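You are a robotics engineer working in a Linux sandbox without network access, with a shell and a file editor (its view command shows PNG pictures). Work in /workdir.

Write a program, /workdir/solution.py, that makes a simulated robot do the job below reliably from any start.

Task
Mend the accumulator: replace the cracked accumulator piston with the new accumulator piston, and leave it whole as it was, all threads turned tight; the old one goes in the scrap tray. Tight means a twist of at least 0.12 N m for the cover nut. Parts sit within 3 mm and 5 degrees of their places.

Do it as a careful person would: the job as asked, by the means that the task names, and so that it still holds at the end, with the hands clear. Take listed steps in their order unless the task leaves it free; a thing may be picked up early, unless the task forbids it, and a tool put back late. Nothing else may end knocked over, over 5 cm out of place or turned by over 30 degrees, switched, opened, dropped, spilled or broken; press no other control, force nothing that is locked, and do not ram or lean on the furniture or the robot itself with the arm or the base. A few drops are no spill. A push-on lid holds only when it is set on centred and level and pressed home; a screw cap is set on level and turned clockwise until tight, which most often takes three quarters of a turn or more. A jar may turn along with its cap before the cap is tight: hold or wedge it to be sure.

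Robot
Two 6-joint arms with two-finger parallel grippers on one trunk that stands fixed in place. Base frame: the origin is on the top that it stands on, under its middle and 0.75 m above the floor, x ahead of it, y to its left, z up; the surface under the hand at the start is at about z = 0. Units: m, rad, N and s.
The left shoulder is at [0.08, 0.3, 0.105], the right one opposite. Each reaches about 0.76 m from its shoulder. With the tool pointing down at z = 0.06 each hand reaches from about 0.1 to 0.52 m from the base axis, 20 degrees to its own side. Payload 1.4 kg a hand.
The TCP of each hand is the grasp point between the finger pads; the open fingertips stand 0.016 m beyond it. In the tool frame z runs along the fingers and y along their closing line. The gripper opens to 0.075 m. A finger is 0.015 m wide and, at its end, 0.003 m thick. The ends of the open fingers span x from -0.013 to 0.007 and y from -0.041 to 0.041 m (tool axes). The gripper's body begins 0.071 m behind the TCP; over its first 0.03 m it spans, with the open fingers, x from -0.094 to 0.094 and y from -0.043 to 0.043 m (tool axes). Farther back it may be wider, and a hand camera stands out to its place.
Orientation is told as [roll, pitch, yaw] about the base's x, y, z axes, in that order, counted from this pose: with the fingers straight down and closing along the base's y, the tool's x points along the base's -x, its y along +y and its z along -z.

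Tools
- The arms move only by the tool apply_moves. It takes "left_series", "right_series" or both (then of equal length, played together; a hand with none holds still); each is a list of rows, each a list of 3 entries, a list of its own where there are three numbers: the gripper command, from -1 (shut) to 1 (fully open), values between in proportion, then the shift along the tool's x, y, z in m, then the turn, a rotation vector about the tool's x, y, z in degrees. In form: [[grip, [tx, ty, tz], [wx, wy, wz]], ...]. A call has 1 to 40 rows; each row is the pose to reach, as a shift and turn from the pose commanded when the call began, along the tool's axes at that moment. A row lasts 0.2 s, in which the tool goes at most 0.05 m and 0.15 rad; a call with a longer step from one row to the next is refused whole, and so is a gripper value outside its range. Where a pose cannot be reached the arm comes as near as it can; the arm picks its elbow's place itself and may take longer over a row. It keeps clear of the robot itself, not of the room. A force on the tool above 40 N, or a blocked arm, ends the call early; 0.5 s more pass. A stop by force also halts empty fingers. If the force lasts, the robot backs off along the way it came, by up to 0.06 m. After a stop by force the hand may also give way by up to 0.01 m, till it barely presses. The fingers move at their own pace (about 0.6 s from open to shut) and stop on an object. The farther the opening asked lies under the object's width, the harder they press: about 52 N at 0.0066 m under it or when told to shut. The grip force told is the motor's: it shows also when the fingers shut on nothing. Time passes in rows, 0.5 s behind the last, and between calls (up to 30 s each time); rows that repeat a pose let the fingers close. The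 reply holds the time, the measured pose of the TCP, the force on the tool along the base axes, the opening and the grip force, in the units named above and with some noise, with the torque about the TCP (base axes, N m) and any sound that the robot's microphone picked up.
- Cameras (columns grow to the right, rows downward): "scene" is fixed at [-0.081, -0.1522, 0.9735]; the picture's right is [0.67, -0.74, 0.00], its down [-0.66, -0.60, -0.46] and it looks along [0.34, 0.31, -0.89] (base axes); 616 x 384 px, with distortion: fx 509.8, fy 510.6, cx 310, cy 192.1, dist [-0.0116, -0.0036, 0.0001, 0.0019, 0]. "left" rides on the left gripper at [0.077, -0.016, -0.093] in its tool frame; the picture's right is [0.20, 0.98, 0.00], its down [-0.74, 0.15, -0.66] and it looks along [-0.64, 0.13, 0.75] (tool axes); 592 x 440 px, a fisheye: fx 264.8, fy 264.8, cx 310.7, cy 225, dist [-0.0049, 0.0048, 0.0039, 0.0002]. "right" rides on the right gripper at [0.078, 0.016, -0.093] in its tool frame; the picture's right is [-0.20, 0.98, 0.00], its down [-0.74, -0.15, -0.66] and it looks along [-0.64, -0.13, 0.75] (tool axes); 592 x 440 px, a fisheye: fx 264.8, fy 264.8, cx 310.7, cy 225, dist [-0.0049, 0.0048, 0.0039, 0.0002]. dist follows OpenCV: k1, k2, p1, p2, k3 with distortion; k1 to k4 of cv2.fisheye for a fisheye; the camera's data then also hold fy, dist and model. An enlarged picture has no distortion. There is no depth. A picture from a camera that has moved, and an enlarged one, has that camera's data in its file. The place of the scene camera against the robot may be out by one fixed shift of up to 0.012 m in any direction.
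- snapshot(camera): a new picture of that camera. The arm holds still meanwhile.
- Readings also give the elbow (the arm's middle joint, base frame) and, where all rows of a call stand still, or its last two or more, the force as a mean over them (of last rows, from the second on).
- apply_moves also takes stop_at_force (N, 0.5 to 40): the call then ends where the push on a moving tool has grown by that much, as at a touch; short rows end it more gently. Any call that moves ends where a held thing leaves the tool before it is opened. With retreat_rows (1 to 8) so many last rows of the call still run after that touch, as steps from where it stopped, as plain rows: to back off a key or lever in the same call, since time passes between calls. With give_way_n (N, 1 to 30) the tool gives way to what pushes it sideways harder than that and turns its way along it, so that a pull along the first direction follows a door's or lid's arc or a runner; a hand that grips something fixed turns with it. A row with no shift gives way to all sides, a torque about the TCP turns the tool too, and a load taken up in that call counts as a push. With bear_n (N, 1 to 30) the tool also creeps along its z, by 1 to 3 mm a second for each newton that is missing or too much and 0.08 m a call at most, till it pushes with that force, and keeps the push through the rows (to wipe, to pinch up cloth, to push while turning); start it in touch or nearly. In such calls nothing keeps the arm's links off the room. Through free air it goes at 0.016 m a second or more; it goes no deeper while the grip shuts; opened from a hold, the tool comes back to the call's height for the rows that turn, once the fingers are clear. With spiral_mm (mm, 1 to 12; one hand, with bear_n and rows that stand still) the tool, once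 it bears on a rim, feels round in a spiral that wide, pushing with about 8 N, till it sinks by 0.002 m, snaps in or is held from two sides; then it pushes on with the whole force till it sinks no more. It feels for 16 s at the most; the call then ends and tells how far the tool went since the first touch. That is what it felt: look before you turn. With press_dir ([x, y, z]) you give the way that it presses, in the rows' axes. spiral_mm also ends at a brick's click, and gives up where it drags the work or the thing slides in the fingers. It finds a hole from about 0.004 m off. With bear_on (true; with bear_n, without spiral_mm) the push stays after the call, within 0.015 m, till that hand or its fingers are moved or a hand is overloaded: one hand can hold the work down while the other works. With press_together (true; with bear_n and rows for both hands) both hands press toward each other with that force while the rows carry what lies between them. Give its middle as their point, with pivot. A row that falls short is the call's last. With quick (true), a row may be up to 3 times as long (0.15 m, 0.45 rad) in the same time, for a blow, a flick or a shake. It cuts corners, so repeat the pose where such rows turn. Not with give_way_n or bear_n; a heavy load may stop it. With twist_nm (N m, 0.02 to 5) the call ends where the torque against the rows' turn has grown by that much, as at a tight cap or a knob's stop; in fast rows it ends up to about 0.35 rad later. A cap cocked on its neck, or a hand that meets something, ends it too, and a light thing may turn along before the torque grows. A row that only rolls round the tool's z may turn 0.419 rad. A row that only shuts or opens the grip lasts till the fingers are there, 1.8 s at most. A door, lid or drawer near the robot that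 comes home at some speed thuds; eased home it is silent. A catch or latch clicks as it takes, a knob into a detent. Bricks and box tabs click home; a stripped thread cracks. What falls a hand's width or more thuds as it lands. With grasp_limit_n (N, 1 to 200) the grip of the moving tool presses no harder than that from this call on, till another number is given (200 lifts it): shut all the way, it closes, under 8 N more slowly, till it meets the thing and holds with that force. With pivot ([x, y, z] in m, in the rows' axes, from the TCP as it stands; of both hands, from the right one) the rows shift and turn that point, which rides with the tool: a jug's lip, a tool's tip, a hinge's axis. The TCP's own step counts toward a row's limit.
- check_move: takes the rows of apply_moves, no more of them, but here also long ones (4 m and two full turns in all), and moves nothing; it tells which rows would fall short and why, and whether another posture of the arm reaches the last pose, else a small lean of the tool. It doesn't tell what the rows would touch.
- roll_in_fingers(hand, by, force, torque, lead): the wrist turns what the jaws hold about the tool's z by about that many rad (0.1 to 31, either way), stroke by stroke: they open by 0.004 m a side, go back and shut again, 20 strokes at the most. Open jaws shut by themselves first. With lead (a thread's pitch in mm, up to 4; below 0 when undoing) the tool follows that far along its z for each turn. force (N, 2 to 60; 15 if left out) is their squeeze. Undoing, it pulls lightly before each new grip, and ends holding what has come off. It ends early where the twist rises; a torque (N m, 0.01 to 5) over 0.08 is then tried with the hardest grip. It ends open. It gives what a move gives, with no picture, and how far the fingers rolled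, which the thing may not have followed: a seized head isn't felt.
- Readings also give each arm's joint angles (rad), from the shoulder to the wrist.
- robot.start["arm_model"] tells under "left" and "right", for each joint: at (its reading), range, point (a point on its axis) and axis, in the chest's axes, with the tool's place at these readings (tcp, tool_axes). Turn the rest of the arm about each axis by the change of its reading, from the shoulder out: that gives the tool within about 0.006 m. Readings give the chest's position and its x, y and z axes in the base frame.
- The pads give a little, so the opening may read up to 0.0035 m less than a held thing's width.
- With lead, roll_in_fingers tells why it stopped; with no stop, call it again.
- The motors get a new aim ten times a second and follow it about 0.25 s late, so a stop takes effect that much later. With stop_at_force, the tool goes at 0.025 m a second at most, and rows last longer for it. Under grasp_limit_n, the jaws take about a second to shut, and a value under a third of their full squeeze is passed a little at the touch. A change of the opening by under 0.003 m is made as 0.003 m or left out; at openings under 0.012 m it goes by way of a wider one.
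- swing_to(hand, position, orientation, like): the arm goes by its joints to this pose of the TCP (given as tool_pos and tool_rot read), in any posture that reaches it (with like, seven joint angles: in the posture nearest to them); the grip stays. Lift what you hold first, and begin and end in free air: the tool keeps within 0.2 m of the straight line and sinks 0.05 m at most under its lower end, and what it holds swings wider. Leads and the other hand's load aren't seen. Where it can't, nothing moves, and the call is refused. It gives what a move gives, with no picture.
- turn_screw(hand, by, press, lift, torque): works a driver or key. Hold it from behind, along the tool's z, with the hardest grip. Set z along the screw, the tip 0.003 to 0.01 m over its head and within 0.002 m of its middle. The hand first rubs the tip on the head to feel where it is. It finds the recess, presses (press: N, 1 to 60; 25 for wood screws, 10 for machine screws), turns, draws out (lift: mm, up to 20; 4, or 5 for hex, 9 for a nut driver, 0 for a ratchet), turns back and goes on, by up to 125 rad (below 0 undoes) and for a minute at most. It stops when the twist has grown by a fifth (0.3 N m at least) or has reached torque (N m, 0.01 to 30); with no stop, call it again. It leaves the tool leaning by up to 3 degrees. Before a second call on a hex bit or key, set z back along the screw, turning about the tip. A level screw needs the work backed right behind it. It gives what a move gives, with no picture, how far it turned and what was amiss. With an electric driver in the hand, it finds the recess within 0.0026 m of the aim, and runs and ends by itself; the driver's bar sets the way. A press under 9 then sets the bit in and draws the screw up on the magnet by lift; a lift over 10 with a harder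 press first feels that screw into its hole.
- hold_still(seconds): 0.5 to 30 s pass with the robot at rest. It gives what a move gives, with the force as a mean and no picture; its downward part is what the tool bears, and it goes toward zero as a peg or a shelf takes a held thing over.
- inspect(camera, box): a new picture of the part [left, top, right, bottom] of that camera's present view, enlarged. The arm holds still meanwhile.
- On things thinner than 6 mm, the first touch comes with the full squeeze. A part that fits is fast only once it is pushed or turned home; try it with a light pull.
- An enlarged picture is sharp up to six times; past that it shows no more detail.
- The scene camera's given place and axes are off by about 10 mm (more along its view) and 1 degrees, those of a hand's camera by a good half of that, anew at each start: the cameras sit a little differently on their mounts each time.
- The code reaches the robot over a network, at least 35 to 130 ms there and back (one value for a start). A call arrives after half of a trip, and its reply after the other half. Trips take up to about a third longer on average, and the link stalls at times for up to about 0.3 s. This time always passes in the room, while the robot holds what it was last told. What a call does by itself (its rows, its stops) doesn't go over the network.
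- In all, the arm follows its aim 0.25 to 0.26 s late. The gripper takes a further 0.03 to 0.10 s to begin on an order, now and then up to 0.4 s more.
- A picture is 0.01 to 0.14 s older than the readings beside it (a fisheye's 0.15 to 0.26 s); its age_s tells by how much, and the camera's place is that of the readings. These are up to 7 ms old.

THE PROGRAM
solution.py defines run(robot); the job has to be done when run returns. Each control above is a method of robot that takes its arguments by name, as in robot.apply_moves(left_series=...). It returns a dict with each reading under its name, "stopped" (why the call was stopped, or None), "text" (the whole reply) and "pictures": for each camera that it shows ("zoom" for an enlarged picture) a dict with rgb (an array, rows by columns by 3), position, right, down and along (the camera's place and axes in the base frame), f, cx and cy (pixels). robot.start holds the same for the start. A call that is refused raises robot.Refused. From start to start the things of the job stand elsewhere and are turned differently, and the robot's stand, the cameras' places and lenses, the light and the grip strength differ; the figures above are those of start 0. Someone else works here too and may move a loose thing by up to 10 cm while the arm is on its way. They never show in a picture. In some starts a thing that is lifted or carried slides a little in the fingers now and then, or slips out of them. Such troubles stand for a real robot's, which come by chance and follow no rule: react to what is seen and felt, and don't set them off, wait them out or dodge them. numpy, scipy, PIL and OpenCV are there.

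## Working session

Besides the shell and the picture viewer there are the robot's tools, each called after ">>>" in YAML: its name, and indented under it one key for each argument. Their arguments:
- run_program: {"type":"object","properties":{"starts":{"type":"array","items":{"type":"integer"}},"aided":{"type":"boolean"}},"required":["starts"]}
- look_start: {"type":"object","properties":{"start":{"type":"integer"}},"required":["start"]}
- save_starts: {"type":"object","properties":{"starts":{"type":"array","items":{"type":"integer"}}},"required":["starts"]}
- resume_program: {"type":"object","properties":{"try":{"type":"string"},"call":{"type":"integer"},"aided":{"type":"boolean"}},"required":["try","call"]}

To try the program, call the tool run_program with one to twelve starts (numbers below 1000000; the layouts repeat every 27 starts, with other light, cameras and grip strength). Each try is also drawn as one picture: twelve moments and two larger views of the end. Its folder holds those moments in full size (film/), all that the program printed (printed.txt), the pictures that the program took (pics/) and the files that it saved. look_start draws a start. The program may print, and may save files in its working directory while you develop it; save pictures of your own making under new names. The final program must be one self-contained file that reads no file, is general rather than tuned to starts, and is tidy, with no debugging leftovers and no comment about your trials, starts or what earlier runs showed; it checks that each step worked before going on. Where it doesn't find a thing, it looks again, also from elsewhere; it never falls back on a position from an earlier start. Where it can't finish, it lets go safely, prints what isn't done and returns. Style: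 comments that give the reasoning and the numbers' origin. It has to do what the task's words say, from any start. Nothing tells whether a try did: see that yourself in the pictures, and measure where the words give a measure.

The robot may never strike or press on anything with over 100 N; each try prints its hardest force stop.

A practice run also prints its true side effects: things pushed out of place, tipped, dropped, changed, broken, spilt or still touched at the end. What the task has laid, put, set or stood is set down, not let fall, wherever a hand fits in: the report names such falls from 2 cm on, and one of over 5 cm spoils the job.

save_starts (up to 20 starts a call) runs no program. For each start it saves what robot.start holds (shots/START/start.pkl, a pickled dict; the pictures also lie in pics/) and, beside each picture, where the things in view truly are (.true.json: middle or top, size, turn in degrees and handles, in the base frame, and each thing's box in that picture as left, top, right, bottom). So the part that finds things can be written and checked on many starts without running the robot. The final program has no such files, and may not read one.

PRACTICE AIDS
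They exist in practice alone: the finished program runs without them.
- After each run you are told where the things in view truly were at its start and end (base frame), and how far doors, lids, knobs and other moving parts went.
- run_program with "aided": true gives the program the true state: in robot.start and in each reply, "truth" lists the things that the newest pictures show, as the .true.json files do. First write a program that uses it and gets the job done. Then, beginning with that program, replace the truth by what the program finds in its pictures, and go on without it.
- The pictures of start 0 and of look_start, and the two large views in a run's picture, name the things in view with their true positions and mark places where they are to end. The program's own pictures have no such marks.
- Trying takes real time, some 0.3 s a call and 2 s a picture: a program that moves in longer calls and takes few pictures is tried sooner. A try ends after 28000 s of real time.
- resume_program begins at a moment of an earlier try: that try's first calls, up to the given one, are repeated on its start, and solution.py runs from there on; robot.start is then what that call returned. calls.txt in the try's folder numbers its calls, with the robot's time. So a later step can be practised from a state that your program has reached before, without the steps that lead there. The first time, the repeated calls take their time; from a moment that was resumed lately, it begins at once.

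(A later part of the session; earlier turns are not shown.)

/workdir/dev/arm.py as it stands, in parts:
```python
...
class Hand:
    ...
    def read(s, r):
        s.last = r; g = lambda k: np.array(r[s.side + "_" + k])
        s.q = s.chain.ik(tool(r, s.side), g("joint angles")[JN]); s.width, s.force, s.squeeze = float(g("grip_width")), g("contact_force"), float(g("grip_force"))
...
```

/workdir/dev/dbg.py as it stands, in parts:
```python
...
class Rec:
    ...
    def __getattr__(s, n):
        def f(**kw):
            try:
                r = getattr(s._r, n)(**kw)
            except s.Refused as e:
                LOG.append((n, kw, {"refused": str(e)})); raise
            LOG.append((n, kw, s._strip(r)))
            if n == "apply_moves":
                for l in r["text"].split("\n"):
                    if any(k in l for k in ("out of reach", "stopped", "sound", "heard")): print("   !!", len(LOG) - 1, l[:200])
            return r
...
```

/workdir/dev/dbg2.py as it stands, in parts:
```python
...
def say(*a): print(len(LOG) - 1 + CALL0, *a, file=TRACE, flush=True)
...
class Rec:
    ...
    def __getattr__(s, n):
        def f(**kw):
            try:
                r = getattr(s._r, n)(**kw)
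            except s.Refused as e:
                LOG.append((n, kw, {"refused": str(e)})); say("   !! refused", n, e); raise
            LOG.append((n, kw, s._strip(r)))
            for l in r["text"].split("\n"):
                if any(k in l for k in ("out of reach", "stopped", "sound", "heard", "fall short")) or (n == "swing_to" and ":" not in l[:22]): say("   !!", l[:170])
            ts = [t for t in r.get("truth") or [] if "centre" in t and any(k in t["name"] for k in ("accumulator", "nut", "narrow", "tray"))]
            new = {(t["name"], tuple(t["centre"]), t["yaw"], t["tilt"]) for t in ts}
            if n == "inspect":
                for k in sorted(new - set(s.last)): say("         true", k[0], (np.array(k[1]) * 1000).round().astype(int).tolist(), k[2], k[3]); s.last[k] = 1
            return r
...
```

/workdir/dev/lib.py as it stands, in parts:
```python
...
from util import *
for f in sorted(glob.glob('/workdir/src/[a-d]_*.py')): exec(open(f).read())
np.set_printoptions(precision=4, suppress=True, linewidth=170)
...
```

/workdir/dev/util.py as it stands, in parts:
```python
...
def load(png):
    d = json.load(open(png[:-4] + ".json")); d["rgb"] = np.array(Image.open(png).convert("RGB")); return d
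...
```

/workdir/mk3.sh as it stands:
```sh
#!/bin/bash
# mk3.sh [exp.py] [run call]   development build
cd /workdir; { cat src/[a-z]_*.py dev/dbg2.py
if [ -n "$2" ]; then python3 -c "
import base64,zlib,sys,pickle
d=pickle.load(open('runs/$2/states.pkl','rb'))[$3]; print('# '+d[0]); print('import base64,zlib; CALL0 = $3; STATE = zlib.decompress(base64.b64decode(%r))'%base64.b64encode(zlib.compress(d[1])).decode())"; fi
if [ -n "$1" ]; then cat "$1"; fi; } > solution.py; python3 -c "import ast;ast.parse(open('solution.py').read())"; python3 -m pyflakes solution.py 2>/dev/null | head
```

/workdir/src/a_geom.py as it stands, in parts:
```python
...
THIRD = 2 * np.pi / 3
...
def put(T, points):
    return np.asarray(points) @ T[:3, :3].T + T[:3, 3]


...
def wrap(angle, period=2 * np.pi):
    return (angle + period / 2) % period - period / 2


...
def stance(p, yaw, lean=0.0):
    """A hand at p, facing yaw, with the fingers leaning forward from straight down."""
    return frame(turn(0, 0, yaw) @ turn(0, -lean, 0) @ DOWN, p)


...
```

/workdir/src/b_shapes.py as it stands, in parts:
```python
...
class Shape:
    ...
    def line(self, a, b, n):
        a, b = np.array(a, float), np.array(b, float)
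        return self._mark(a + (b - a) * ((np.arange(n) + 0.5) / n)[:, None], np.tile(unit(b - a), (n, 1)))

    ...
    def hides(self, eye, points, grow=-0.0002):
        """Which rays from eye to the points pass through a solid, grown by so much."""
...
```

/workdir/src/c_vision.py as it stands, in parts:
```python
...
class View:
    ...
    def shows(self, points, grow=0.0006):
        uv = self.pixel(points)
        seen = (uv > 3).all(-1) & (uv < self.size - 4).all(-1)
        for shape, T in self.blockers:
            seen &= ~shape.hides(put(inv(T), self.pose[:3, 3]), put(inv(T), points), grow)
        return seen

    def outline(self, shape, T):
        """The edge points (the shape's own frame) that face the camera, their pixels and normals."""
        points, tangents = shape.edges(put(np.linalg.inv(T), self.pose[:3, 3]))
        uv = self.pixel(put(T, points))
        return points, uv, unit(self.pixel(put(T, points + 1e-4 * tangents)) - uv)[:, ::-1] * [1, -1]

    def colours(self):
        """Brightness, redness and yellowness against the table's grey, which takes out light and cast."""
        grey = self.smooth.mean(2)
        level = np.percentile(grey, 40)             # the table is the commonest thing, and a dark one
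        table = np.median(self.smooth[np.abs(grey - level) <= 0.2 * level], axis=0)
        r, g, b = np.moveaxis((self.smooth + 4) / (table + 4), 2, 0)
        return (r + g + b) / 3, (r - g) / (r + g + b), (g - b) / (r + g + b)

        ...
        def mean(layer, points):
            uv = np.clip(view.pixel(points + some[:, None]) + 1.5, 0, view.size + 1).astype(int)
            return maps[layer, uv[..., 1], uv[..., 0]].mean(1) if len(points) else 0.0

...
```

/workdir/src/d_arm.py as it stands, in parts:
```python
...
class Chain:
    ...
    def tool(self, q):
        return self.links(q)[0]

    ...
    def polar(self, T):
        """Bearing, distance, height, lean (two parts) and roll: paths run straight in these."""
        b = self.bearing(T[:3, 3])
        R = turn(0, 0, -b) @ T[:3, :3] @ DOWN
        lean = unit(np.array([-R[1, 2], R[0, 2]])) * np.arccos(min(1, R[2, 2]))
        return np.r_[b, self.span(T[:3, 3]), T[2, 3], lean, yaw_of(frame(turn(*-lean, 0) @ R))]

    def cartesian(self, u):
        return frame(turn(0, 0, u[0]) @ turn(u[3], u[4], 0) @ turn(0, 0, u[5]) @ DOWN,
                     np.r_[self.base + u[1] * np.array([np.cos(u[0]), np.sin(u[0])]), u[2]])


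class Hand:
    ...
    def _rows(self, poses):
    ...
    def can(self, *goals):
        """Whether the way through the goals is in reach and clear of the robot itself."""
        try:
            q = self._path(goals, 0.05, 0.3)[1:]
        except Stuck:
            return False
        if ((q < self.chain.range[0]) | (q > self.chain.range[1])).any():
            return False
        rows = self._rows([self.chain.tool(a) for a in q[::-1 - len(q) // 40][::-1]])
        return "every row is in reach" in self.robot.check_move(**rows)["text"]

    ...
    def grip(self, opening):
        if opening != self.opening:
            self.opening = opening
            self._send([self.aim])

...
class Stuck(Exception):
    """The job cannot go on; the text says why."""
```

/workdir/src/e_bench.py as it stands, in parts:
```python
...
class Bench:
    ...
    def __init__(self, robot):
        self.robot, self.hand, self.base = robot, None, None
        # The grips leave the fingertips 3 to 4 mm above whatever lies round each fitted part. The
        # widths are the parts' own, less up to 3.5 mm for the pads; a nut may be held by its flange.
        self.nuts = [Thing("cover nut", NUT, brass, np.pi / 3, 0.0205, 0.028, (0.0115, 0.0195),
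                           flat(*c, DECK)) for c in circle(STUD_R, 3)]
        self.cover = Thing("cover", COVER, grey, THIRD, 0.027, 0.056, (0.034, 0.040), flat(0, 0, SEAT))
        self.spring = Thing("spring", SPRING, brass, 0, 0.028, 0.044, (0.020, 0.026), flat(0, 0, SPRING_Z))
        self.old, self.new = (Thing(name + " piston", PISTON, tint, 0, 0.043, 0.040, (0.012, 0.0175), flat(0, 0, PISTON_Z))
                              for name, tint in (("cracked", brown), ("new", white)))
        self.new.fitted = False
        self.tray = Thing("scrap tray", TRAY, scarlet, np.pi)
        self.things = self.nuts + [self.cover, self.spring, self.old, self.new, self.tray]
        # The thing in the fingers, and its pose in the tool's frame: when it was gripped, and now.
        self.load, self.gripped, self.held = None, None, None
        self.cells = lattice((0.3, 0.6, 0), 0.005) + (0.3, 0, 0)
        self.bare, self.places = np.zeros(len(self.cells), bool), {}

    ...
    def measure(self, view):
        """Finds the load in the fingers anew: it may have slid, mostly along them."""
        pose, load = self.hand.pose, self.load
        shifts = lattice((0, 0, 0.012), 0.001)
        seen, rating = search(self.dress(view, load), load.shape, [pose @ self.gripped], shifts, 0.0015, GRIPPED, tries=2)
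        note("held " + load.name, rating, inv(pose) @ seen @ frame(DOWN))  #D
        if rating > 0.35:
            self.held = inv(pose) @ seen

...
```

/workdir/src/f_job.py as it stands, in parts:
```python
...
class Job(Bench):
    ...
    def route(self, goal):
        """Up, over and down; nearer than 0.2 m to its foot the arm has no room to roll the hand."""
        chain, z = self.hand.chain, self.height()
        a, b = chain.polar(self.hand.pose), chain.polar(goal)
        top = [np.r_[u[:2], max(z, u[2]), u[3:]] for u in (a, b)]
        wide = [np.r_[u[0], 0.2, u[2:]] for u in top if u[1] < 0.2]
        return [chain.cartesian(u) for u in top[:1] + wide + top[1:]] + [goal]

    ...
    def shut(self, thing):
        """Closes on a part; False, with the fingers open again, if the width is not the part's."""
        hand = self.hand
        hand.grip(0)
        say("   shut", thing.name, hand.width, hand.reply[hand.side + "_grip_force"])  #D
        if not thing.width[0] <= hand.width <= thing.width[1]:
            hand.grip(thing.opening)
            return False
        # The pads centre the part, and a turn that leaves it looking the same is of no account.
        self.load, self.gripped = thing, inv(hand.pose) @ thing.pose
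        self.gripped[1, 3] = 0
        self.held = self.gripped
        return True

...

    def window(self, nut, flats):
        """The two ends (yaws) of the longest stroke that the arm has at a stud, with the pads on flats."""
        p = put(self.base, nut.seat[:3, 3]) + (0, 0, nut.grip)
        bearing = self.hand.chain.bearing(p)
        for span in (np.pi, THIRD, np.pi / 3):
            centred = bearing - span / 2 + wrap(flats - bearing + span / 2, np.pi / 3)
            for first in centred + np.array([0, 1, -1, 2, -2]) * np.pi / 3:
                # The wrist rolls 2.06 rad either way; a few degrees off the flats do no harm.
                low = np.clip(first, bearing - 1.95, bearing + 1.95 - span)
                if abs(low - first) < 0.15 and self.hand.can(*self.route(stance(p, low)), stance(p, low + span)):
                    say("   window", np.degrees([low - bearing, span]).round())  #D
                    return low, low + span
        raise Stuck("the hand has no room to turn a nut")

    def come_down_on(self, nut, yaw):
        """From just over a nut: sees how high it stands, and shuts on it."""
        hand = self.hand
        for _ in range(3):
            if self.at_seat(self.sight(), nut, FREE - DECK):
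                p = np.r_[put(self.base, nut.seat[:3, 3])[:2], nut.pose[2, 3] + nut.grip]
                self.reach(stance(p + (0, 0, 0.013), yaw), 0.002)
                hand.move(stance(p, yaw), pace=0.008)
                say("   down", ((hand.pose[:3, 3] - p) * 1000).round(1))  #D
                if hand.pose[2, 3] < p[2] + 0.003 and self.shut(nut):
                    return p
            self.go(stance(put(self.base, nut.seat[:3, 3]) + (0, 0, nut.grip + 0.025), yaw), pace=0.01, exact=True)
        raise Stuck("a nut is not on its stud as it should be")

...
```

```bash
cd /workdir && cat > dev/ed.py <<'E'
def sub(p, *pairs):
    s=open(p).read()
    for a,b in zip(pairs[::2],pairs[1::2]):
        assert s.count(a)==1,(p,a,s.count(a))
        s=s.replace(a,b)
    open(p,'w').write(s)
def cut(p,a,b,new):
    s=open(p).read(); i=s.index(a); j=s.index(b,i); open(p,'w').write(s[:i]+new+s[j:])
A_,B_,C_,D_,E_,F_=['/workdir/src/'+n+'.py' for n in 'a_geom b_shapes c_vision d_arm e_bench f_job'.split()]
E
python3 - <<'E'
exec(open('/workdir/dev/ed.py').read())
sub(C_,'''    def colours(self):''','''    def share(self, shape, T):
        """How much of that outline nothing hides."""
        return self.shows(put(T, self.outline(shape, T)[0])).mean()

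    def colours(self):''')
sub(E_,"        if rating > 0.35:\n","        if rating > 0.35 and view.share(load.shape, seen) > 0.4:\n")
sub(D_,'''        rows = self._rows([self.chain.tool(a) for a in q[::-1 - len(q) // 40][::-1]])
''','''        # The aims stray from these poses by some mm, so they are tried 8 mm nearer to the arm's foot.
        poses = [self.chain.polar(self.chain.tool(a)) - [0, 0.008, 0, 0, 0, 0] for a in q[::-1 - len(q) // 40][::-1]]
        rows = self._rows([self.chain.cartesian(u) for u in poses])
''')
sub(F_,'''        hand.grip(0)
''','''        hand.grip(thing.width[0])       # shut all the way at once, a finger would strike a fixed part with 40 N
        hand.grip(0)
''')
sub(E_,"(0.0115, 0.0195)","(0.0128, 0.0195)","(0.012, 0.0175)","(0.0128, 0.0175)")
cut(F_,"    def window(self","    def come_down_on(",'''    def window(self, nut, flats):
        """The two ends (yaws) of the longest stroke that the arm has at a stud, best with the pads on flats."""
        p = put(self.base, nut.seat[:3, 3]) + (0, 0, nut.grip)
        bearing = self.hand.chain.bearing(p)
        # The wrist rolls 2.06 rad either way. Strokes are whole sixths of a turn, which keeps the flats in line.
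        strokes = [(low, span) for span in (np.pi, THIRD, np.pi / 3) for low in np.arange(-1.9, 1.9 - span, 0.1)]
        for low, span in sorted(strokes, key=lambda s: 4 * abs(wrap(bearing + s[0] - flats, np.pi / 3))
                                + 0.5 * abs(s[0] + s[1] / 2) - 3 * s[1]):
            if self.hand.can(*self.route(stance(p, bearing + low)), stance(p, bearing + low + span)):
                say("   window", np.degrees([low, span, wrap(bearing + low - flats, np.pi / 3)]).round())  #D
                return bearing + low, bearing + low + span
        raise Stuck("the hand has no room to turn a nut")

''')
s=open('/workdir/dev/dbg2.py').read()
s=s.replace('''for k in ("out of reach", "stopped", "sound", "heard", "fall short"))''','''for k in ("out of reach", "stopped", "sound", "heard"))''').replace('''if any(k in l for k''','''if n != "check_move" and any(k in l for k''')
open('/workdir/dev/dbg2.py','w').write(s)
E
./mk3.sh
```

```text
(no output)
```

>>> run_program:
  starts: [1,2,3,4,6,7,8,11,12,13,15,18]
  aided: true

```text
start 1: the program ran to its end; ended at 1480 s after 900 calls; force stops 0; side effects: none; picture: runs/025_start1/film.png
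truly, at the start (base frame, m): new accumulator piston middle [0.106, 0.099, 0.022], turned 72.0 degrees; accumulator cover middle [0.248, 0.13, 0.067], turned -90.0 degrees; cover nut middle [0.288, 0.13, 0.065], turned -90.0 degrees; cover nut middle [0.208, 0.176, 0.065], turned -90.0 degrees; cover nut middle [0.209, 0.084, 0.065], turned -90.0 degrees; scrap tray top [0.266, -0.053, 0.004], turned 41.0 degrees; pump cover middle [0.31, -0.3, 0.012], turned -90.0 degrees; outer rotor middle [0.2, -0.325, 0.006], turned -90.0 degrees; leaflet middle [0.564, -0.47, 0.133], turned -90.0 degrees; pump dowel middle [0.355, -0.505, 0.017], turned -90.0 degrees; pump body middle [0.235, -0.47, 0.018], turned -90.0 degrees; leaflet middle [0.552, 0.072, 0.133], turned -93.0 degrees; pump dowel middle [0.355, -0.545, 0.017], turned -90.0 degrees; scrap tray middle [0.266, -0.053, 0.014], turned 41.0 degrees; pump screw middle [0.355, -0.585, 0.014], turned -90.0 degrees; pump screw middle [0.355, -0.625, 0.014], turned -90.0 degrees
truly, at the end (base frame, m): accumulator cover middle [0.248, 0.13, 0.067], turned -90.0 degrees; cover nut middle [0.288, 0.13, 0.064], turned 63.0 degrees; cover nut middle [0.209, 0.176, 0.064], turned 64.0 degrees; cover nut middle [0.209, 0.084, 0.064], turned 46.0 degrees; cracked accumulator piston middle [0.265, -0.053, 0.026], turned -107.0 degrees; scrap tray top [0.266, -0.053, 0.004], turned 41.0 degrees; pump body middle [0.235, -0.47, 0.018], turned -90.0 degrees; outer rotor middle [0.2, -0.325, 0.006], turned -90.0 degrees; pump cover middle [0.31, -0.3, 0.012], turned -90.0 degrees; pump dowel middle [0.355, -0.505, 0.017], turned -90.0 degrees; pump dowel middle [0.355, -0.545, 0.017], turned -90.0 degrees; cross screwdriver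 middle [0.24, -0.695, 0.015], turned -110.0 degrees; inner rotor middle [0.365, 0.65, 0.028], turned -92.0 degrees; leaflet middle [0.564, -0.47, 0.133], turned -90.0 degrees; scrap tray middle [0.266, -0.053, 0.014], turned 41.0 degrees
The accumulator is mended and the cracked piston is in the scrap tray.

start 2: the program ran to its end; ended at 1587 s after 965 calls; force stops 0; side effects: none; picture: runs/025_start2/film.png
truly, at the start (base frame, m): new accumulator piston middle [0.09, -0.07, 0.022], turned -17.0 degrees; accumulator cover middle [0.298, 0.03, 0.067], turned -90.0 degrees; cover nut middle [0.338, 0.03, 0.065], turned -90.0 degrees; cover nut middle [0.258, 0.076, 0.065], turned -90.0 degrees; cover nut middle [0.259, -0.016, 0.065], turned -90.0 degrees; scrap tray top [0.42, 0.066, 0.004], turned -36.0 degrees; pump cover middle [0.36, -0.4, 0.012], turned -90.0 degrees; outer rotor middle [0.25, -0.425, 0.006], turned -90.0 degrees; scrap tray middle [0.42, 0.066, 0.014], turned -36.0 degrees; inner rotor middle [0.415, 0.55, 0.028], turned -92.0 degrees; pump body middle [0.285, -0.57, 0.018], turned -90.0 degrees; pump dowel middle [0.405, -0.605, 0.017], turned -90.0 degrees; leaflet middle [0.614, 0.03, 0.133], turned -90.0 degrees; leaflet middle [0.614, -0.57, 0.133], turned -90.0 degrees; pump dowel middle [0.405, -0.645, 0.017], turned -90.0 degrees; pump screw middle [0.405, -0.685, 0.014], turned -90.0 degrees
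truly, at the end (base frame, m): accumulator cover middle [0.298, 0.029, 0.067], turned -90.0 degrees; cover nut middle [0.338, 0.03, 0.064], turned 56.0 degrees; cover nut middle [0.259, 0.076, 0.064], turned 55.0 degrees; cover nut middle [0.259, -0.016, 0.064], turned 44.0 degrees; cracked accumulator piston middle [0.42, 0.065, 0.026], turned -74.0 degrees; scrap tray top [0.42, 0.066, 0.004], turned -36.0 degrees; outer rotor middle [0.25, -0.425, 0.006], turned -90.0 degrees; pump cover middle [0.36, -0.4, 0.012], turned -90.0 degrees; pump body middle [0.285, -0.57, 0.018], turned -90.0 degrees; inner rotor middle [0.415, 0.55, 0.028], turned -92.0 degrees; pump dowel middle [0.405, -0.605, 0.017], turned -90.0 degrees; pump dowel middle [0.405, -0.645, 0.017], turned -90.0 degrees; leaflet middle [0.614, -0.57, 0.133], turned -90.0 degrees; cross screwdriver middle [0.29, -0.795, 0.015], turned -110.0 degrees; scrap tray middle [0.42, 0.066, 0.014], turned -36.0 degrees
The accumulator is mended and the cracked piston is in the scrap tray.

start 3: the program ran to its end; ended at 1466 s after 870 calls; force stops 0; side effects: none; picture: runs/025_start3/film.png
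truly, at the start (base frame, m): new accumulator piston middle [0.411, 0.205, 0.022], turned 92.0 degrees; accumulator cover middle [0.298, 0.08, 0.067], turned -90.0 degrees; cover nut middle [0.338, 0.08, 0.065], turned -90.0 degrees; cover nut middle [0.258, 0.126, 0.065], turned -90.0 degrees; cover nut middle [0.259, 0.034, 0.065], turned -90.0 degrees; scrap tray top [0.328, -0.021, 0.004], turned 8.0 degrees; pump cover middle [0.36, -0.35, 0.012], turned -90.0 degrees; outer rotor middle [0.25, -0.375, 0.006], turned -90.0 degrees; leaflet middle [0.59, 0.121, 0.133], turned -87.0 degrees; pump body middle [0.285, -0.52, 0.018], turned -90.0 degrees; pump dowel middle [0.405, -0.555, 0.017], turned -90.0 degrees; scrap tray middle [0.328, -0.021, 0.014], turned 8.0 degrees; leaflet middle [0.614, -0.52, 0.133], turned -90.0 degrees; pump dowel middle [0.405, -0.595, 0.017], turned -90.0 degrees; inner rotor middle [0.415, 0.6, 0.028], turned -92.0 degrees; pump screw middle [0.405, -0.635, 0.014], turned -90.0 degrees
truly, at the end (base frame, m): new accumulator piston middle [0.285, 0.08, 0.05], turned 62.0 degrees; accumulator cover middle [0.298, 0.08, 0.067], turned -90.0 degrees; cover nut middle [0.338, 0.08, 0.064], turned 61.0 degrees; cover nut middle [0.258, 0.126, 0.064], turned 49.0 degrees; cover nut middle [0.259, 0.034, 0.064], turned 42.0 degrees; cracked accumulator piston middle [0.329, -0.023, 0.026], turned -96.0 degrees; scrap tray top [0.328, -0.021, 0.004], turned 8.0 degrees; outer rotor middle [0.25, -0.375, 0.006], turned -90.0 degrees; pump body middle [0.285, -0.52, 0.018], turned -90.0 degrees; pump cover middle [0.36, -0.35, 0.012], turned -90.0 degrees; pump dowel middle [0.405, -0.555, 0.017], turned -90.0 degrees; pump dowel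 middle [0.405, -0.595, 0.017], turned -90.0 degrees; inner rotor middle [0.415, 0.6, 0.028], turned -92.0 degrees; cross screwdriver middle [0.29, -0.745, 0.015], turned -110.0 degrees; leaflet middle [0.614, -0.52, 0.133], turned -90.0 degrees; scrap tray middle [0.328, -0.021, 0.014], turned 8.0 degrees
The accumulator is mended and the cracked piston is in the scrap tray.

start 4: the program ran to its end; ended at 1499 s after 911 calls; force stops 0; side effects: none; picture: runs/025_start4/film.png
truly, at the start (base frame, m): new accumulator piston middle [0.304, -0.057, 0.022], turned 126.0 degrees; accumulator cover middle [0.298, 0.08, 0.067], turned -90.0 degrees; cover nut middle [0.338, 0.08, 0.065], turned -90.0 degrees; cover nut middle [0.258, 0.126, 0.065], turned -90.0 degrees; cover nut middle [0.259, 0.034, 0.065], turned -90.0 degrees; scrap tray top [0.401, 0.101, 0.004], turned 84.0 degrees; pump cover middle [0.36, -0.35, 0.012], turned -90.0 degrees; outer rotor middle [0.25, -0.375, 0.006], turned -90.0 degrees; scrap tray middle [0.401, 0.101, 0.014], turned 84.0 degrees; pump body middle [0.285, -0.52, 0.018], turned -90.0 degrees; pump dowel middle [0.405, -0.555, 0.017], turned -90.0 degrees; leaflet middle [0.594, 0.052, 0.133], turned -91.0 degrees; leaflet middle [0.614, -0.52, 0.133], turned -90.0 degrees; pump dowel middle [0.405, -0.595, 0.017], turned -90.0 degrees; inner rotor middle [0.415, 0.6, 0.028], turned -92.0 degrees; pump screw middle [0.405, -0.635, 0.014], turned -90.0 degrees
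truly, at the end (base frame, m): accumulator cover middle [0.298, 0.08, 0.067], turned -90.0 degrees; cover nut middle [0.338, 0.08, 0.064], turned 59.0 degrees; cover nut middle [0.259, 0.126, 0.064], turned 61.0 degrees; cover nut middle [0.259, 0.034, 0.064], turned 47.0 degrees; cracked accumulator piston middle [0.4, 0.102, 0.026], turned -76.0 degrees; scrap tray top [0.401, 0.101, 0.004], turned 84.0 degrees; outer rotor middle [0.25, -0.375, 0.006], turned -90.0 degrees; pump body middle [0.285, -0.52, 0.018], turned -90.0 degrees; pump cover middle [0.36, -0.35, 0.012], turned -90.0 degrees; pump dowel middle [0.405, -0.555, 0.017], turned -90.0 degrees; pump dowel middle [0.405, -0.595, 0.017], turned -90.0 degrees; inner rotor middle [0.415, 0.6, 0.028], turned -92.0 degrees; scrap tray middle [0.401, 0.101, 0.014], turned 84.0 degrees; cross screwdriver middle [0.29, -0.745, 0.015], turned -110.0 degrees; leaflet middle [0.614, -0.52, 0.133], turned -90.0 degrees
The accumulator is mended and the cracked piston is in the scrap tray.

start 6: the program ran to its end; ended at 1522 s after 941 calls; force stops 0; side effects: none; picture: runs/025_start6/film.png
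truly, at the start (base frame, m): new accumulator piston middle [0.348, -0.027, 0.022], turned -148.0 degrees; accumulator cover middle [0.248, 0.08, 0.067], turned -90.0 degrees; cover nut middle [0.288, 0.08, 0.065], turned -90.0 degrees; cover nut middle [0.208, 0.126, 0.065], turned -90.0 degrees; cover nut middle [0.209, 0.034, 0.065], turned -90.0 degrees; scrap tray top [0.217, -0.083, 0.004], turned -157.0 degrees; pump cover middle [0.31, -0.35, 0.012], turned -90.0 degrees; leaflet middle [0.542, 0.11, 0.133], turned -95.0 degrees; outer rotor middle [0.2, -0.375, 0.006], turned -90.0 degrees; leaflet middle [0.564, -0.52, 0.133], turned -90.0 degrees; pump dowel middle [0.355, -0.555, 0.017], turned -90.0 degrees; pump body middle [0.235, -0.52, 0.018], turned -90.0 degrees; scrap tray middle [0.217, -0.083, 0.014], turned -157.0 degrees; pump dowel middle [0.355, -0.595, 0.017], turned -90.0 degrees; inner rotor middle [0.365, 0.6, 0.028], turned -92.0 degrees; pump screw middle [0.355, -0.635, 0.014], turned -90.0 degrees
truly, at the end (base frame, m): new accumulator piston middle [0.235, 0.08, 0.05], turned -151.0 degrees; accumulator cover middle [0.248, 0.08, 0.067], turned -90.0 degrees; cover nut middle [0.288, 0.08, 0.064], turned 58.0 degrees; cover nut middle [0.209, 0.126, 0.064], turned 52.0 degrees; cover nut middle [0.209, 0.034, 0.064], turned -79.0 degrees; cracked accumulator piston middle [0.217, -0.084, 0.026], turned -106.0 degrees; scrap tray top [0.217, -0.083, 0.004], turned -157.0 degrees; outer rotor middle [0.2, -0.375, 0.006], turned -90.0 degrees; pump cover middle [0.31, -0.35, 0.012], turned -90.0 degrees; pump body middle [0.235, -0.52, 0.018], turned -90.0 degrees; pump dowel middle [0.355, -0.555, 0.017], turned -90.0 degrees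; pump dowel middle [0.355, -0.595, 0.017], turned -90.0 degrees; inner rotor middle [0.365, 0.6, 0.028], turned -92.0 degrees; leaflet middle [0.564, -0.52, 0.133], turned -90.0 degrees; scrap tray middle [0.217, -0.083, 0.014], turned -157.0 degrees; cross screwdriver middle [0.24, -0.745, 0.015], turned -110.0 degrees
The accumulator is mended and the cracked piston is in the scrap tray.

start 7: the program ran to its end; ended at 1573 s after 953 calls; force stops 0; side effects: none; picture: runs/025_start7/film.png
truly, at the start (base frame, m): new accumulator piston middle [0.211, 0.21, 0.022], turned -128.0 degrees; accumulator cover middle [0.298, 0.08, 0.067], turned -90.0 degrees; cover nut middle [0.338, 0.08, 0.065], turned -90.0 degrees; cover nut middle [0.258, 0.126, 0.065], turned -90.0 degrees; cover nut middle [0.259, 0.034, 0.065], turned -90.0 degrees; scrap tray top [0.37, -0.1, 0.004], turned -90.0 degrees; leaflet middle [0.507, 0.211, 0.133], turned -99.0 degrees; pump cover middle [0.36, -0.35, 0.012], turned -90.0 degrees; outer rotor middle [0.25, -0.375, 0.006], turned -90.0 degrees; scrap tray middle [0.37, -0.1, 0.014], turned -90.0 degrees; pump body middle [0.285, -0.52, 0.018], turned -90.0 degrees; pump dowel middle [0.405, -0.555, 0.017], turned -90.0 degrees; leaflet middle [0.614, -0.52, 0.133], turned -90.0 degrees; pump dowel middle [0.405, -0.595, 0.017], turned -90.0 degrees; inner rotor middle [0.415, 0.6, 0.028], turned -92.0 degrees; pump screw middle [0.405, -0.635, 0.014], turned -90.0 degrees
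truly, at the end (base frame, m): new accumulator piston middle [0.285, 0.08, 0.05], turned -172.0 degrees; accumulator cover middle [0.298, 0.08, 0.067], turned -90.0 degrees; cover nut middle [0.338, 0.08, 0.064], turned 61.0 degrees; cover nut middle [0.258, 0.126, 0.064], turned 51.0 degrees; cover nut middle [0.259, 0.034, 0.064], turned 46.0 degrees; cracked accumulator piston middle [0.376, -0.109, 0.026], turned -99.0 degrees; scrap tray top [0.37, -0.1, 0.004], turned -90.0 degrees; outer rotor middle [0.25, -0.375, 0.006], turned -90.0 degrees; pump body middle [0.285, -0.52, 0.018], turned -90.0 degrees; pump cover middle [0.36, -0.35, 0.012], turned -90.0 degrees; pump dowel middle [0.405, -0.555, 0.017], turned -90.0 degrees; pump dowel middle [0.405, -0.595, 0.017], turned -90.0 degrees; inner rotor middle [0.415, 0.6, 0.028], turned -92.0 degrees; leaflet middle [0.507, 0.211, 0.133], turned -99.0 degrees; scrap tray middle [0.37, -0.1, 0.014], turned -90.0 degrees; cross screwdriver middle [0.29, -0.745, 0.015], turned -110.0 degrees
The accumulator is mended and the cracked piston is in the scrap tray.

start 8: the program ran to its end; ended at 729 s after 437 calls; force stops 0; side effects: cracked piston is still touched; picture: runs/025_start8/film.png
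truly, at the start (base frame, m): new accumulator piston middle [0.087, 0.147, 0.022], turned -133.0 degrees; accumulator cover middle [0.198, 0.03, 0.067], turned -90.0 degrees; cover nut middle [0.238, 0.03, 0.065], turned -90.0 degrees; cover nut middle [0.158, 0.076, 0.065], turned -90.0 degrees; cover nut middle [0.159, -0.016, 0.065], turned -90.0 degrees; scrap tray top [0.103, -0.141, 0.004], turned 11.0 degrees; leaflet middle [0.43, 0.149, 0.133], turned -99.0 degrees; pump cover middle [0.26, -0.4, 0.012], turned -90.0 degrees; inner rotor middle [0.315, 0.55, 0.028], turned -92.0 degrees; leaflet middle [0.514, -0.57, 0.133], turned -90.0 degrees; outer rotor middle [0.15, -0.425, 0.006], turned -90.0 degrees; pump dowel middle [0.305, -0.605, 0.017], turned -90.0 degrees; scrap tray middle [0.103, -0.141, 0.014], turned 11.0 degrees; pump body middle [0.185, -0.57, 0.018], turned -90.0 degrees; pump dowel middle [0.305, -0.645, 0.017], turned -90.0 degrees; pump screw middle [0.305, -0.685, 0.014], turned -90.0 degrees
truly, at the end (base frame, m): new accumulator piston middle [0.087, 0.147, 0.022], turned -133.0 degrees; narrow spring middle [0.264, 0.15, 0.015], turned -61.0 degrees; accumulator cover middle [0.27, 0.434, 0.015], turned 6.0 degrees; cover nut middle [0.279, 0.23, 0.006], turned 10.0 degrees; cover nut middle [0.177, 0.515, 0.006], turned 150.0 degrees; cover nut middle [0.393, 0.451, 0.006], turned 113.0 degrees; cracked accumulator piston middle [0.102, -0.146, 0.115], turned -109.0 degrees; scrap tray top [0.103, -0.141, 0.004], turned 11.0 degrees; scrap tray middle [0.103, -0.141, 0.014], turned 11.0 degrees; pump cover middle [0.26, -0.4, 0.012], turned -90.0 degrees; outer rotor middle [0.15, -0.425, 0.006], turned -90.0 degrees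; pump body middle [0.185, -0.57, 0.018], turned -90.0 degrees; pump dowel middle [0.305, -0.605, 0.017], turned -90.0 degrees; leaflet middle [0.514, -0.57, 0.133], turned -90.0 degrees; cross screwdriver middle [0.19, -0.795, 0.015], turned -110.0 degrees
Stopped while scrapping the cracked piston: the arm was stopped on its way: out of reach. Not done: scrapping the cracked piston; fitting the new piston; fitting the spring; fitting the cover; tightening a cover nut; tightening a cover nut; tightening a cover nut

start 11: the program ran to its end; ended at 449 s after 263 calls; force stops 0; side effects: none; picture: runs/025_start11/film.png
truly, at the start (base frame, m): new accumulator piston middle [0.108, 0.1, 0.022], turned -155.0 degrees; accumulator cover middle [0.248, 0.08, 0.067], turned -90.0 degrees; cover nut middle [0.288, 0.08, 0.065], turned -90.0 degrees; cover nut middle [0.208, 0.126, 0.065], turned -90.0 degrees; cover nut middle [0.209, 0.034, 0.065], turned -90.0 degrees; scrap tray top [0.179, -0.069, 0.004], turned 64.0 degrees; pump cover middle [0.31, -0.35, 0.012], turned -90.0 degrees; outer rotor middle [0.2, -0.375, 0.006], turned -90.0 degrees; leaflet middle [0.488, 0.11, 0.133], turned -80.0 degrees; leaflet middle [0.564, -0.52, 0.133], turned -90.0 degrees; pump dowel middle [0.355, -0.555, 0.017], turned -90.0 degrees; pump body middle [0.235, -0.52, 0.018], turned -90.0 degrees; pump dowel middle [0.355, -0.595, 0.017], turned -90.0 degrees; inner rotor middle [0.365, 0.6, 0.028], turned -92.0 degrees; scrap tray middle [0.179, -0.069, 0.014], turned 64.0 degrees; pump screw middle [0.355, -0.635, 0.014], turned -90.0 degrees
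truly, at the end (base frame, m): new accumulator piston middle [0.108, 0.1, 0.022], turned -155.0 degrees; accumulator cover middle [0.248, 0.08, 0.067], turned -90.0 degrees; cover nut middle [0.249, 0.51, 0.006], turned 81.0 degrees; cover nut middle [0.325, 0.521, 0.006], turned 72.0 degrees; cover nut middle [0.209, 0.034, 0.065], turned -90.0 degrees; outer rotor middle [0.2, -0.375, 0.006], turned -90.0 degrees; pump cover middle [0.31, -0.35, 0.012], turned -90.0 degrees; pump body middle [0.235, -0.52, 0.018], turned -90.0 degrees; pump dowel middle [0.355, -0.555, 0.017], turned -90.0 degrees; leaflet middle [0.293, -0.16, 0.064], turned -73.0 degrees; pump dowel middle [0.355, -0.595, 0.017], turned -90.0 degrees; inner rotor middle [0.365, 0.6, 0.028], turned -92.0 degrees; scrap tray middle [0.179, -0.069, 0.014], turned 64.0 degrees; leaflet middle [0.571, -0.528, 0.133], turned -91.0 degrees; cross screwdriver middle [0.24, -0.745, 0.015], turned -110.0 degrees
Stopped while undoing a cover nut: a nut is not on its stud as it should be. Not done: undoing a cover nut; taking off the cover; taking out the spring; scrapping the cracked piston; fitting the new piston; fitting the spring; fitting the cover; tightening a cover nut; tightening a cover nut; tightening a cover nut

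start 12: the program ran to its end; ended at 933 s after 566 calls; force stops 0; side effects: accumulator cover is still touched; picture: runs/025_start12/film.png
truly, at the start (base frame, m): new accumulator piston middle [0.262, -0.144, 0.022], turned -20.0 degrees; accumulator cover middle [0.298, 0.03, 0.067], turned -90.0 degrees; cover nut middle [0.338, 0.03, 0.065], turned -90.0 degrees; cover nut middle [0.258, 0.076, 0.065], turned -90.0 degrees; cover nut middle [0.259, -0.016, 0.065], turned -90.0 degrees; scrap tray top [0.414, 0.074, 0.004], turned 72.0 degrees; pump cover middle [0.36, -0.4, 0.012], turned -90.0 degrees; outer rotor middle [0.25, -0.425, 0.006], turned -90.0 degrees; scrap tray middle [0.414, 0.074, 0.014], turned 72.0 degrees; inner rotor middle [0.415, 0.55, 0.028], turned -92.0 degrees; pump body middle [0.285, -0.57, 0.018], turned -90.0 degrees; pump dowel middle [0.405, -0.605, 0.017], turned -90.0 degrees; leaflet middle [0.614, -0.57, 0.133], turned -90.0 degrees; leaflet middle [0.608, -0.012, 0.133], turned -91.0 degrees; pump dowel middle [0.405, -0.645, 0.017], turned -90.0 degrees; pump screw middle [0.405, -0.685, 0.014], turned -90.0 degrees
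truly, at the end (base frame, m): new accumulator piston middle [0.285, 0.03, 0.05], turned -5.0 degrees; narrow spring middle [0.284, 0.03, 0.061], turned -89.0 degrees; accumulator cover middle [0.219, 0.416, 0.198], turned -13.0 degrees; cover nut middle [0.282, 0.35, 0.006], turned -16.0 degrees; cover nut middle [0.401, 0.262, 0.006], turned 21.0 degrees; cover nut middle [0.35, 0.321, 0.006], turned 31.0 degrees; cracked accumulator piston middle [0.421, 0.074, 0.026], turned -73.0 degrees; scrap tray top [0.414, 0.074, 0.004], turned 72.0 degrees; outer rotor middle [0.25, -0.425, 0.006], turned -90.0 degrees; pump cover middle [0.36, -0.4, 0.012], turned -90.0 degrees; pump body middle [0.285, -0.57, 0.018], turned -90.0 degrees; inner rotor middle [0.415, 0.55, 0.028], turned -92.0 degrees; pump dowel middle [0.405, -0.605, 0.017], turned -90.0 degrees; pump dowel middle [0.405, -0.645, 0.017], turned -90.0 degrees; leaflet middle [0.614, -0.57, 0.133], turned -90.0 degrees; scrap tray middle [0.414, 0.074, 0.014], turned 72.0 degrees
Stopped while fitting the cover: the accumulator cannot be made out. Not done: fitting the cover; tightening a cover nut; tightening a cover nut; tightening a cover nut

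start 13: the program ran to its end; ended at 1556 s after 912 calls; force stops 0; side effects: none; picture: runs/025_start13/film.png
truly, at the start (base frame, m): new accumulator piston middle [0.281, 0.302, 0.022], turned -60.0 degrees; accumulator cover middle [0.298, 0.18, 0.067], turned -90.0 degrees; cover nut middle [0.338, 0.18, 0.065], turned -90.0 degrees; cover nut middle [0.258, 0.226, 0.065], turned -90.0 degrees; cover nut middle [0.259, 0.134, 0.065], turned -90.0 degrees; scrap tray top [0.37, 0.0, 0.004], turned -90.0 degrees; pump cover middle [0.36, -0.25, 0.012], turned -90.0 degrees; leaflet middle [0.567, 0.271, 0.133], turned -86.0 degrees; outer rotor middle [0.25, -0.275, 0.006], turned -90.0 degrees; pump dowel middle [0.405, -0.455, 0.017], turned -90.0 degrees; pump body middle [0.285, -0.42, 0.018], turned -90.0 degrees; pump dowel middle [0.405, -0.495, 0.017], turned -90.0 degrees; leaflet middle [0.614, -0.42, 0.133], turned -90.0 degrees; pump screw middle [0.405, -0.535, 0.014], turned -90.0 degrees; pump screw middle [0.405, -0.575, 0.014], turned -90.0 degrees; scrap tray middle [0.37, 0.0, 0.014], turned -90.0 degrees
truly, at the end (base frame, m): new accumulator piston middle [0.285, 0.18, 0.05], turned -91.0 degrees; accumulator cover middle [0.298, 0.18, 0.067], turned -90.0 degrees; cover nut middle [0.338, 0.18, 0.064], turned 76.0 degrees; cover nut middle [0.259, 0.226, 0.064], turned 81.0 degrees; cover nut middle [0.259, 0.134, 0.064], turned 60.0 degrees; cracked accumulator piston middle [0.371, 0.0, 0.026], turned -106.0 degrees; scrap tray top [0.37, 0.0, 0.004], turned -90.0 degrees; pump body middle [0.285, -0.42, 0.018], turned -90.0 degrees; outer rotor middle [0.25, -0.275, 0.006], turned -90.0 degrees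; pump dowel middle [0.405, -0.455, 0.017], turned -90.0 degrees; pump cover middle [0.36, -0.25, 0.012], turned -90.0 degrees; pump dowel middle [0.405, -0.495, 0.017], turned -90.0 degrees; cross screwdriver middle [0.29, -0.645, 0.015], turned -110.0 degrees; leaflet middle [0.569, 0.27, 0.133], turned -86.0 degrees; leaflet middle [0.614, -0.42, 0.133], turned -90.0 degrees; inner rotor middle [0.415, 0.7, 0.028], turned -92.0 degrees
The accumulator is mended and the cracked piston is in the scrap tray.

start 15: the program ran to its end; ended at 1521 s after 902 calls; force stops 0; side effects: none; picture: runs/025_start15/film.png
truly, at the start (base frame, m): new accumulator piston middle [0.302, 0.182, 0.022], turned -45.0 degrees; accumulator cover middle [0.248, 0.08, 0.067], turned -90.0 degrees; cover nut middle [0.288, 0.08, 0.065], turned -90.0 degrees; cover nut middle [0.208, 0.126, 0.065], turned -90.0 degrees; cover nut middle [0.209, 0.034, 0.065], turned -90.0 degrees; scrap tray top [0.325, -0.026, 0.004], turned -175.0 degrees; pump cover middle [0.31, -0.35, 0.012], turned -90.0 degrees; outer rotor middle [0.2, -0.375, 0.006], turned -90.0 degrees; leaflet middle [0.564, -0.52, 0.133], turned -90.0 degrees; pump dowel middle [0.355, -0.555, 0.017], turned -90.0 degrees; pump body middle [0.235, -0.52, 0.018], turned -90.0 degrees; scrap tray middle [0.325, -0.026, 0.014], turned -175.0 degrees; leaflet middle [0.542, -0.015, 0.133], turned -90.0 degrees; pump dowel middle [0.355, -0.595, 0.017], turned -90.0 degrees; inner rotor middle [0.365, 0.6, 0.028], turned -92.0 degrees; pump screw middle [0.355, -0.635, 0.014], turned -90.0 degrees
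truly, at the end (base frame, m): new accumulator piston middle [0.235, 0.08, 0.05], turned -71.0 degrees; accumulator cover middle [0.248, 0.079, 0.067], turned -90.0 degrees; cover nut middle [0.288, 0.08, 0.064], turned 57.0 degrees; cover nut middle [0.209, 0.126, 0.064], turned 54.0 degrees; cover nut middle [0.209, 0.034, 0.064], turned -78.0 degrees; cracked accumulator piston middle [0.325, -0.026, 0.026], turned -89.0 degrees; scrap tray top [0.325, -0.026, 0.004], turned -175.0 degrees; outer rotor middle [0.2, -0.375, 0.006], turned -90.0 degrees; pump cover middle [0.31, -0.35, 0.012], turned -90.0 degrees; pump body middle [0.235, -0.52, 0.018], turned -90.0 degrees; pump dowel middle [0.355, -0.555, 0.017], turned -90.0 degrees; pump dowel middle [0.355, -0.595, 0.017], turned -90.0 degrees; inner rotor middle [0.365, 0.6, 0.028], turned -92.0 degrees; leaflet middle [0.564, -0.52, 0.133], turned -90.0 degrees; cross screwdriver middle [0.24, -0.745, 0.015], turned -110.0 degrees; scrap tray middle [0.325, -0.026, 0.014], turned -175.0 degrees
The accumulator is mended and the cracked piston is in the scrap tray.

start 18: the program ran to its end; ended at 2006 s after 1326 calls; force stops 0; side effects: none; picture: runs/025_start18/film.png
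truly, at the start (base frame, m): new accumulator piston middle [0.188, 0.009, 0.022], turned -141.0 degrees; accumulator cover middle [0.198, 0.18, 0.067], turned -90.0 degrees; cover nut middle [0.238, 0.18, 0.065], turned -90.0 degrees; cover nut middle [0.158, 0.226, 0.065], turned -90.0 degrees; cover nut middle [0.159, 0.134, 0.065], turned -90.0 degrees; scrap tray top [0.301, 0.101, 0.004], turned -93.0 degrees; leaflet middle [0.514, -0.42, 0.133], turned -90.0 degrees; pump cover middle [0.26, -0.25, 0.012], turned -90.0 degrees; pump dowel middle [0.305, -0.455, 0.017], turned -90.0 degrees; scrap tray middle [0.301, 0.101, 0.014], turned -93.0 degrees; leaflet middle [0.518, 0.083, 0.133], turned -91.0 degrees; pump dowel middle [0.305, -0.495, 0.017], turned -90.0 degrees; pump body middle [0.185, -0.42, 0.018], turned -90.0 degrees; pump screw middle [0.305, -0.535, 0.014], turned -90.0 degrees; pump screw middle [0.305, -0.575, 0.014], turned -90.0 degrees; inner rotor middle [0.315, 0.7, 0.028], turned -92.0 degrees
truly, at the end (base frame, m): accumulator cover middle [0.198, 0.18, 0.067], turned -90.0 degrees; cover nut middle [0.238, 0.18, 0.064], turned 63.0 degrees; cover nut middle [0.158, 0.226, 0.064], turned 68.0 degrees; cover nut middle [0.159, 0.134, 0.064], turned 43.0 degrees; cracked accumulator piston middle [0.302, 0.103, 0.026], turned -87.0 degrees; scrap tray top [0.301, 0.101, 0.004], turned -93.0 degrees; pump body middle [0.185, -0.42, 0.018], turned -90.0 degrees; pump dowel middle [0.305, -0.455, 0.017], turned -90.0 degrees; pump dowel middle [0.305, -0.495, 0.017], turned -90.0 degrees; outer rotor middle [0.15, -0.275, 0.006], turned -90.0 degrees; pump screw middle [0.305, -0.535, 0.014], turned -90.0 degrees; pump cover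 middle [0.26, -0.25, 0.012], turned -90.0 degrees; pump screw middle [0.305, -0.575, 0.014], turned -90.0 degrees; leaflet middle [0.514, -0.42, 0.133], turned -90.0 degrees; cross screwdriver middle [0.19, -0.645, 0.015], turned -110.0 degrees; scrap tray middle [0.301, 0.101, 0.014], turned -93.0 degrees
The accumulator is mended and the cracked piston is in the scrap tray.
```

```bash
cd /workdir; ls; wc -l src/*.py; cat mk3.sh; ls runs | tail -20
```

```text
dev
kin.py
mk.sh
mk2.sh
mk3.sh
mont.py
pics
runs
shots
solution.py
src
src_old
start0
summ.py
v
   88 src/a_geom.py
  205 src/b_shapes.py
  217 src/c_vision.py
  245 src/d_arm.py
  225 src/e_bench.py
  503 src/f_job.py
 1483 total
#!/bin/bash
# mk3.sh [exp.py] [run call]   development build
cd /workdir; { cat src/[a-z]_*.py dev/dbg2.py
if [ -n "$2" ]; then python3 -c "
import base64,zlib,sys,pickle
d=pickle.load(open('runs/$2/states.pkl','rb'))[$3]; print('# '+d[0]); print('import base64,zlib; CALL0 = $3; STATE = zlib.decompress(base64.b64decode(%r))'%base64.b64encode(zlib.compress(d[1])).decode())"; fi
if [ -n "$1" ]; then cat "$1"; fi; } > solution.py; python3 -c "import ast;ast.parse(open('solution.py').read())"; python3 -m pyflakes solution.py 2>/dev/null | head
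022_start0
022_start10
022_start14
022_start22
022_start5
022_start9
023_start5
024_start5
025_start1
025_start11
025_start12
025_start13
025_start15
025_start18
025_start2
025_start3
025_start4
025_start6
025_start7
025_start8
```

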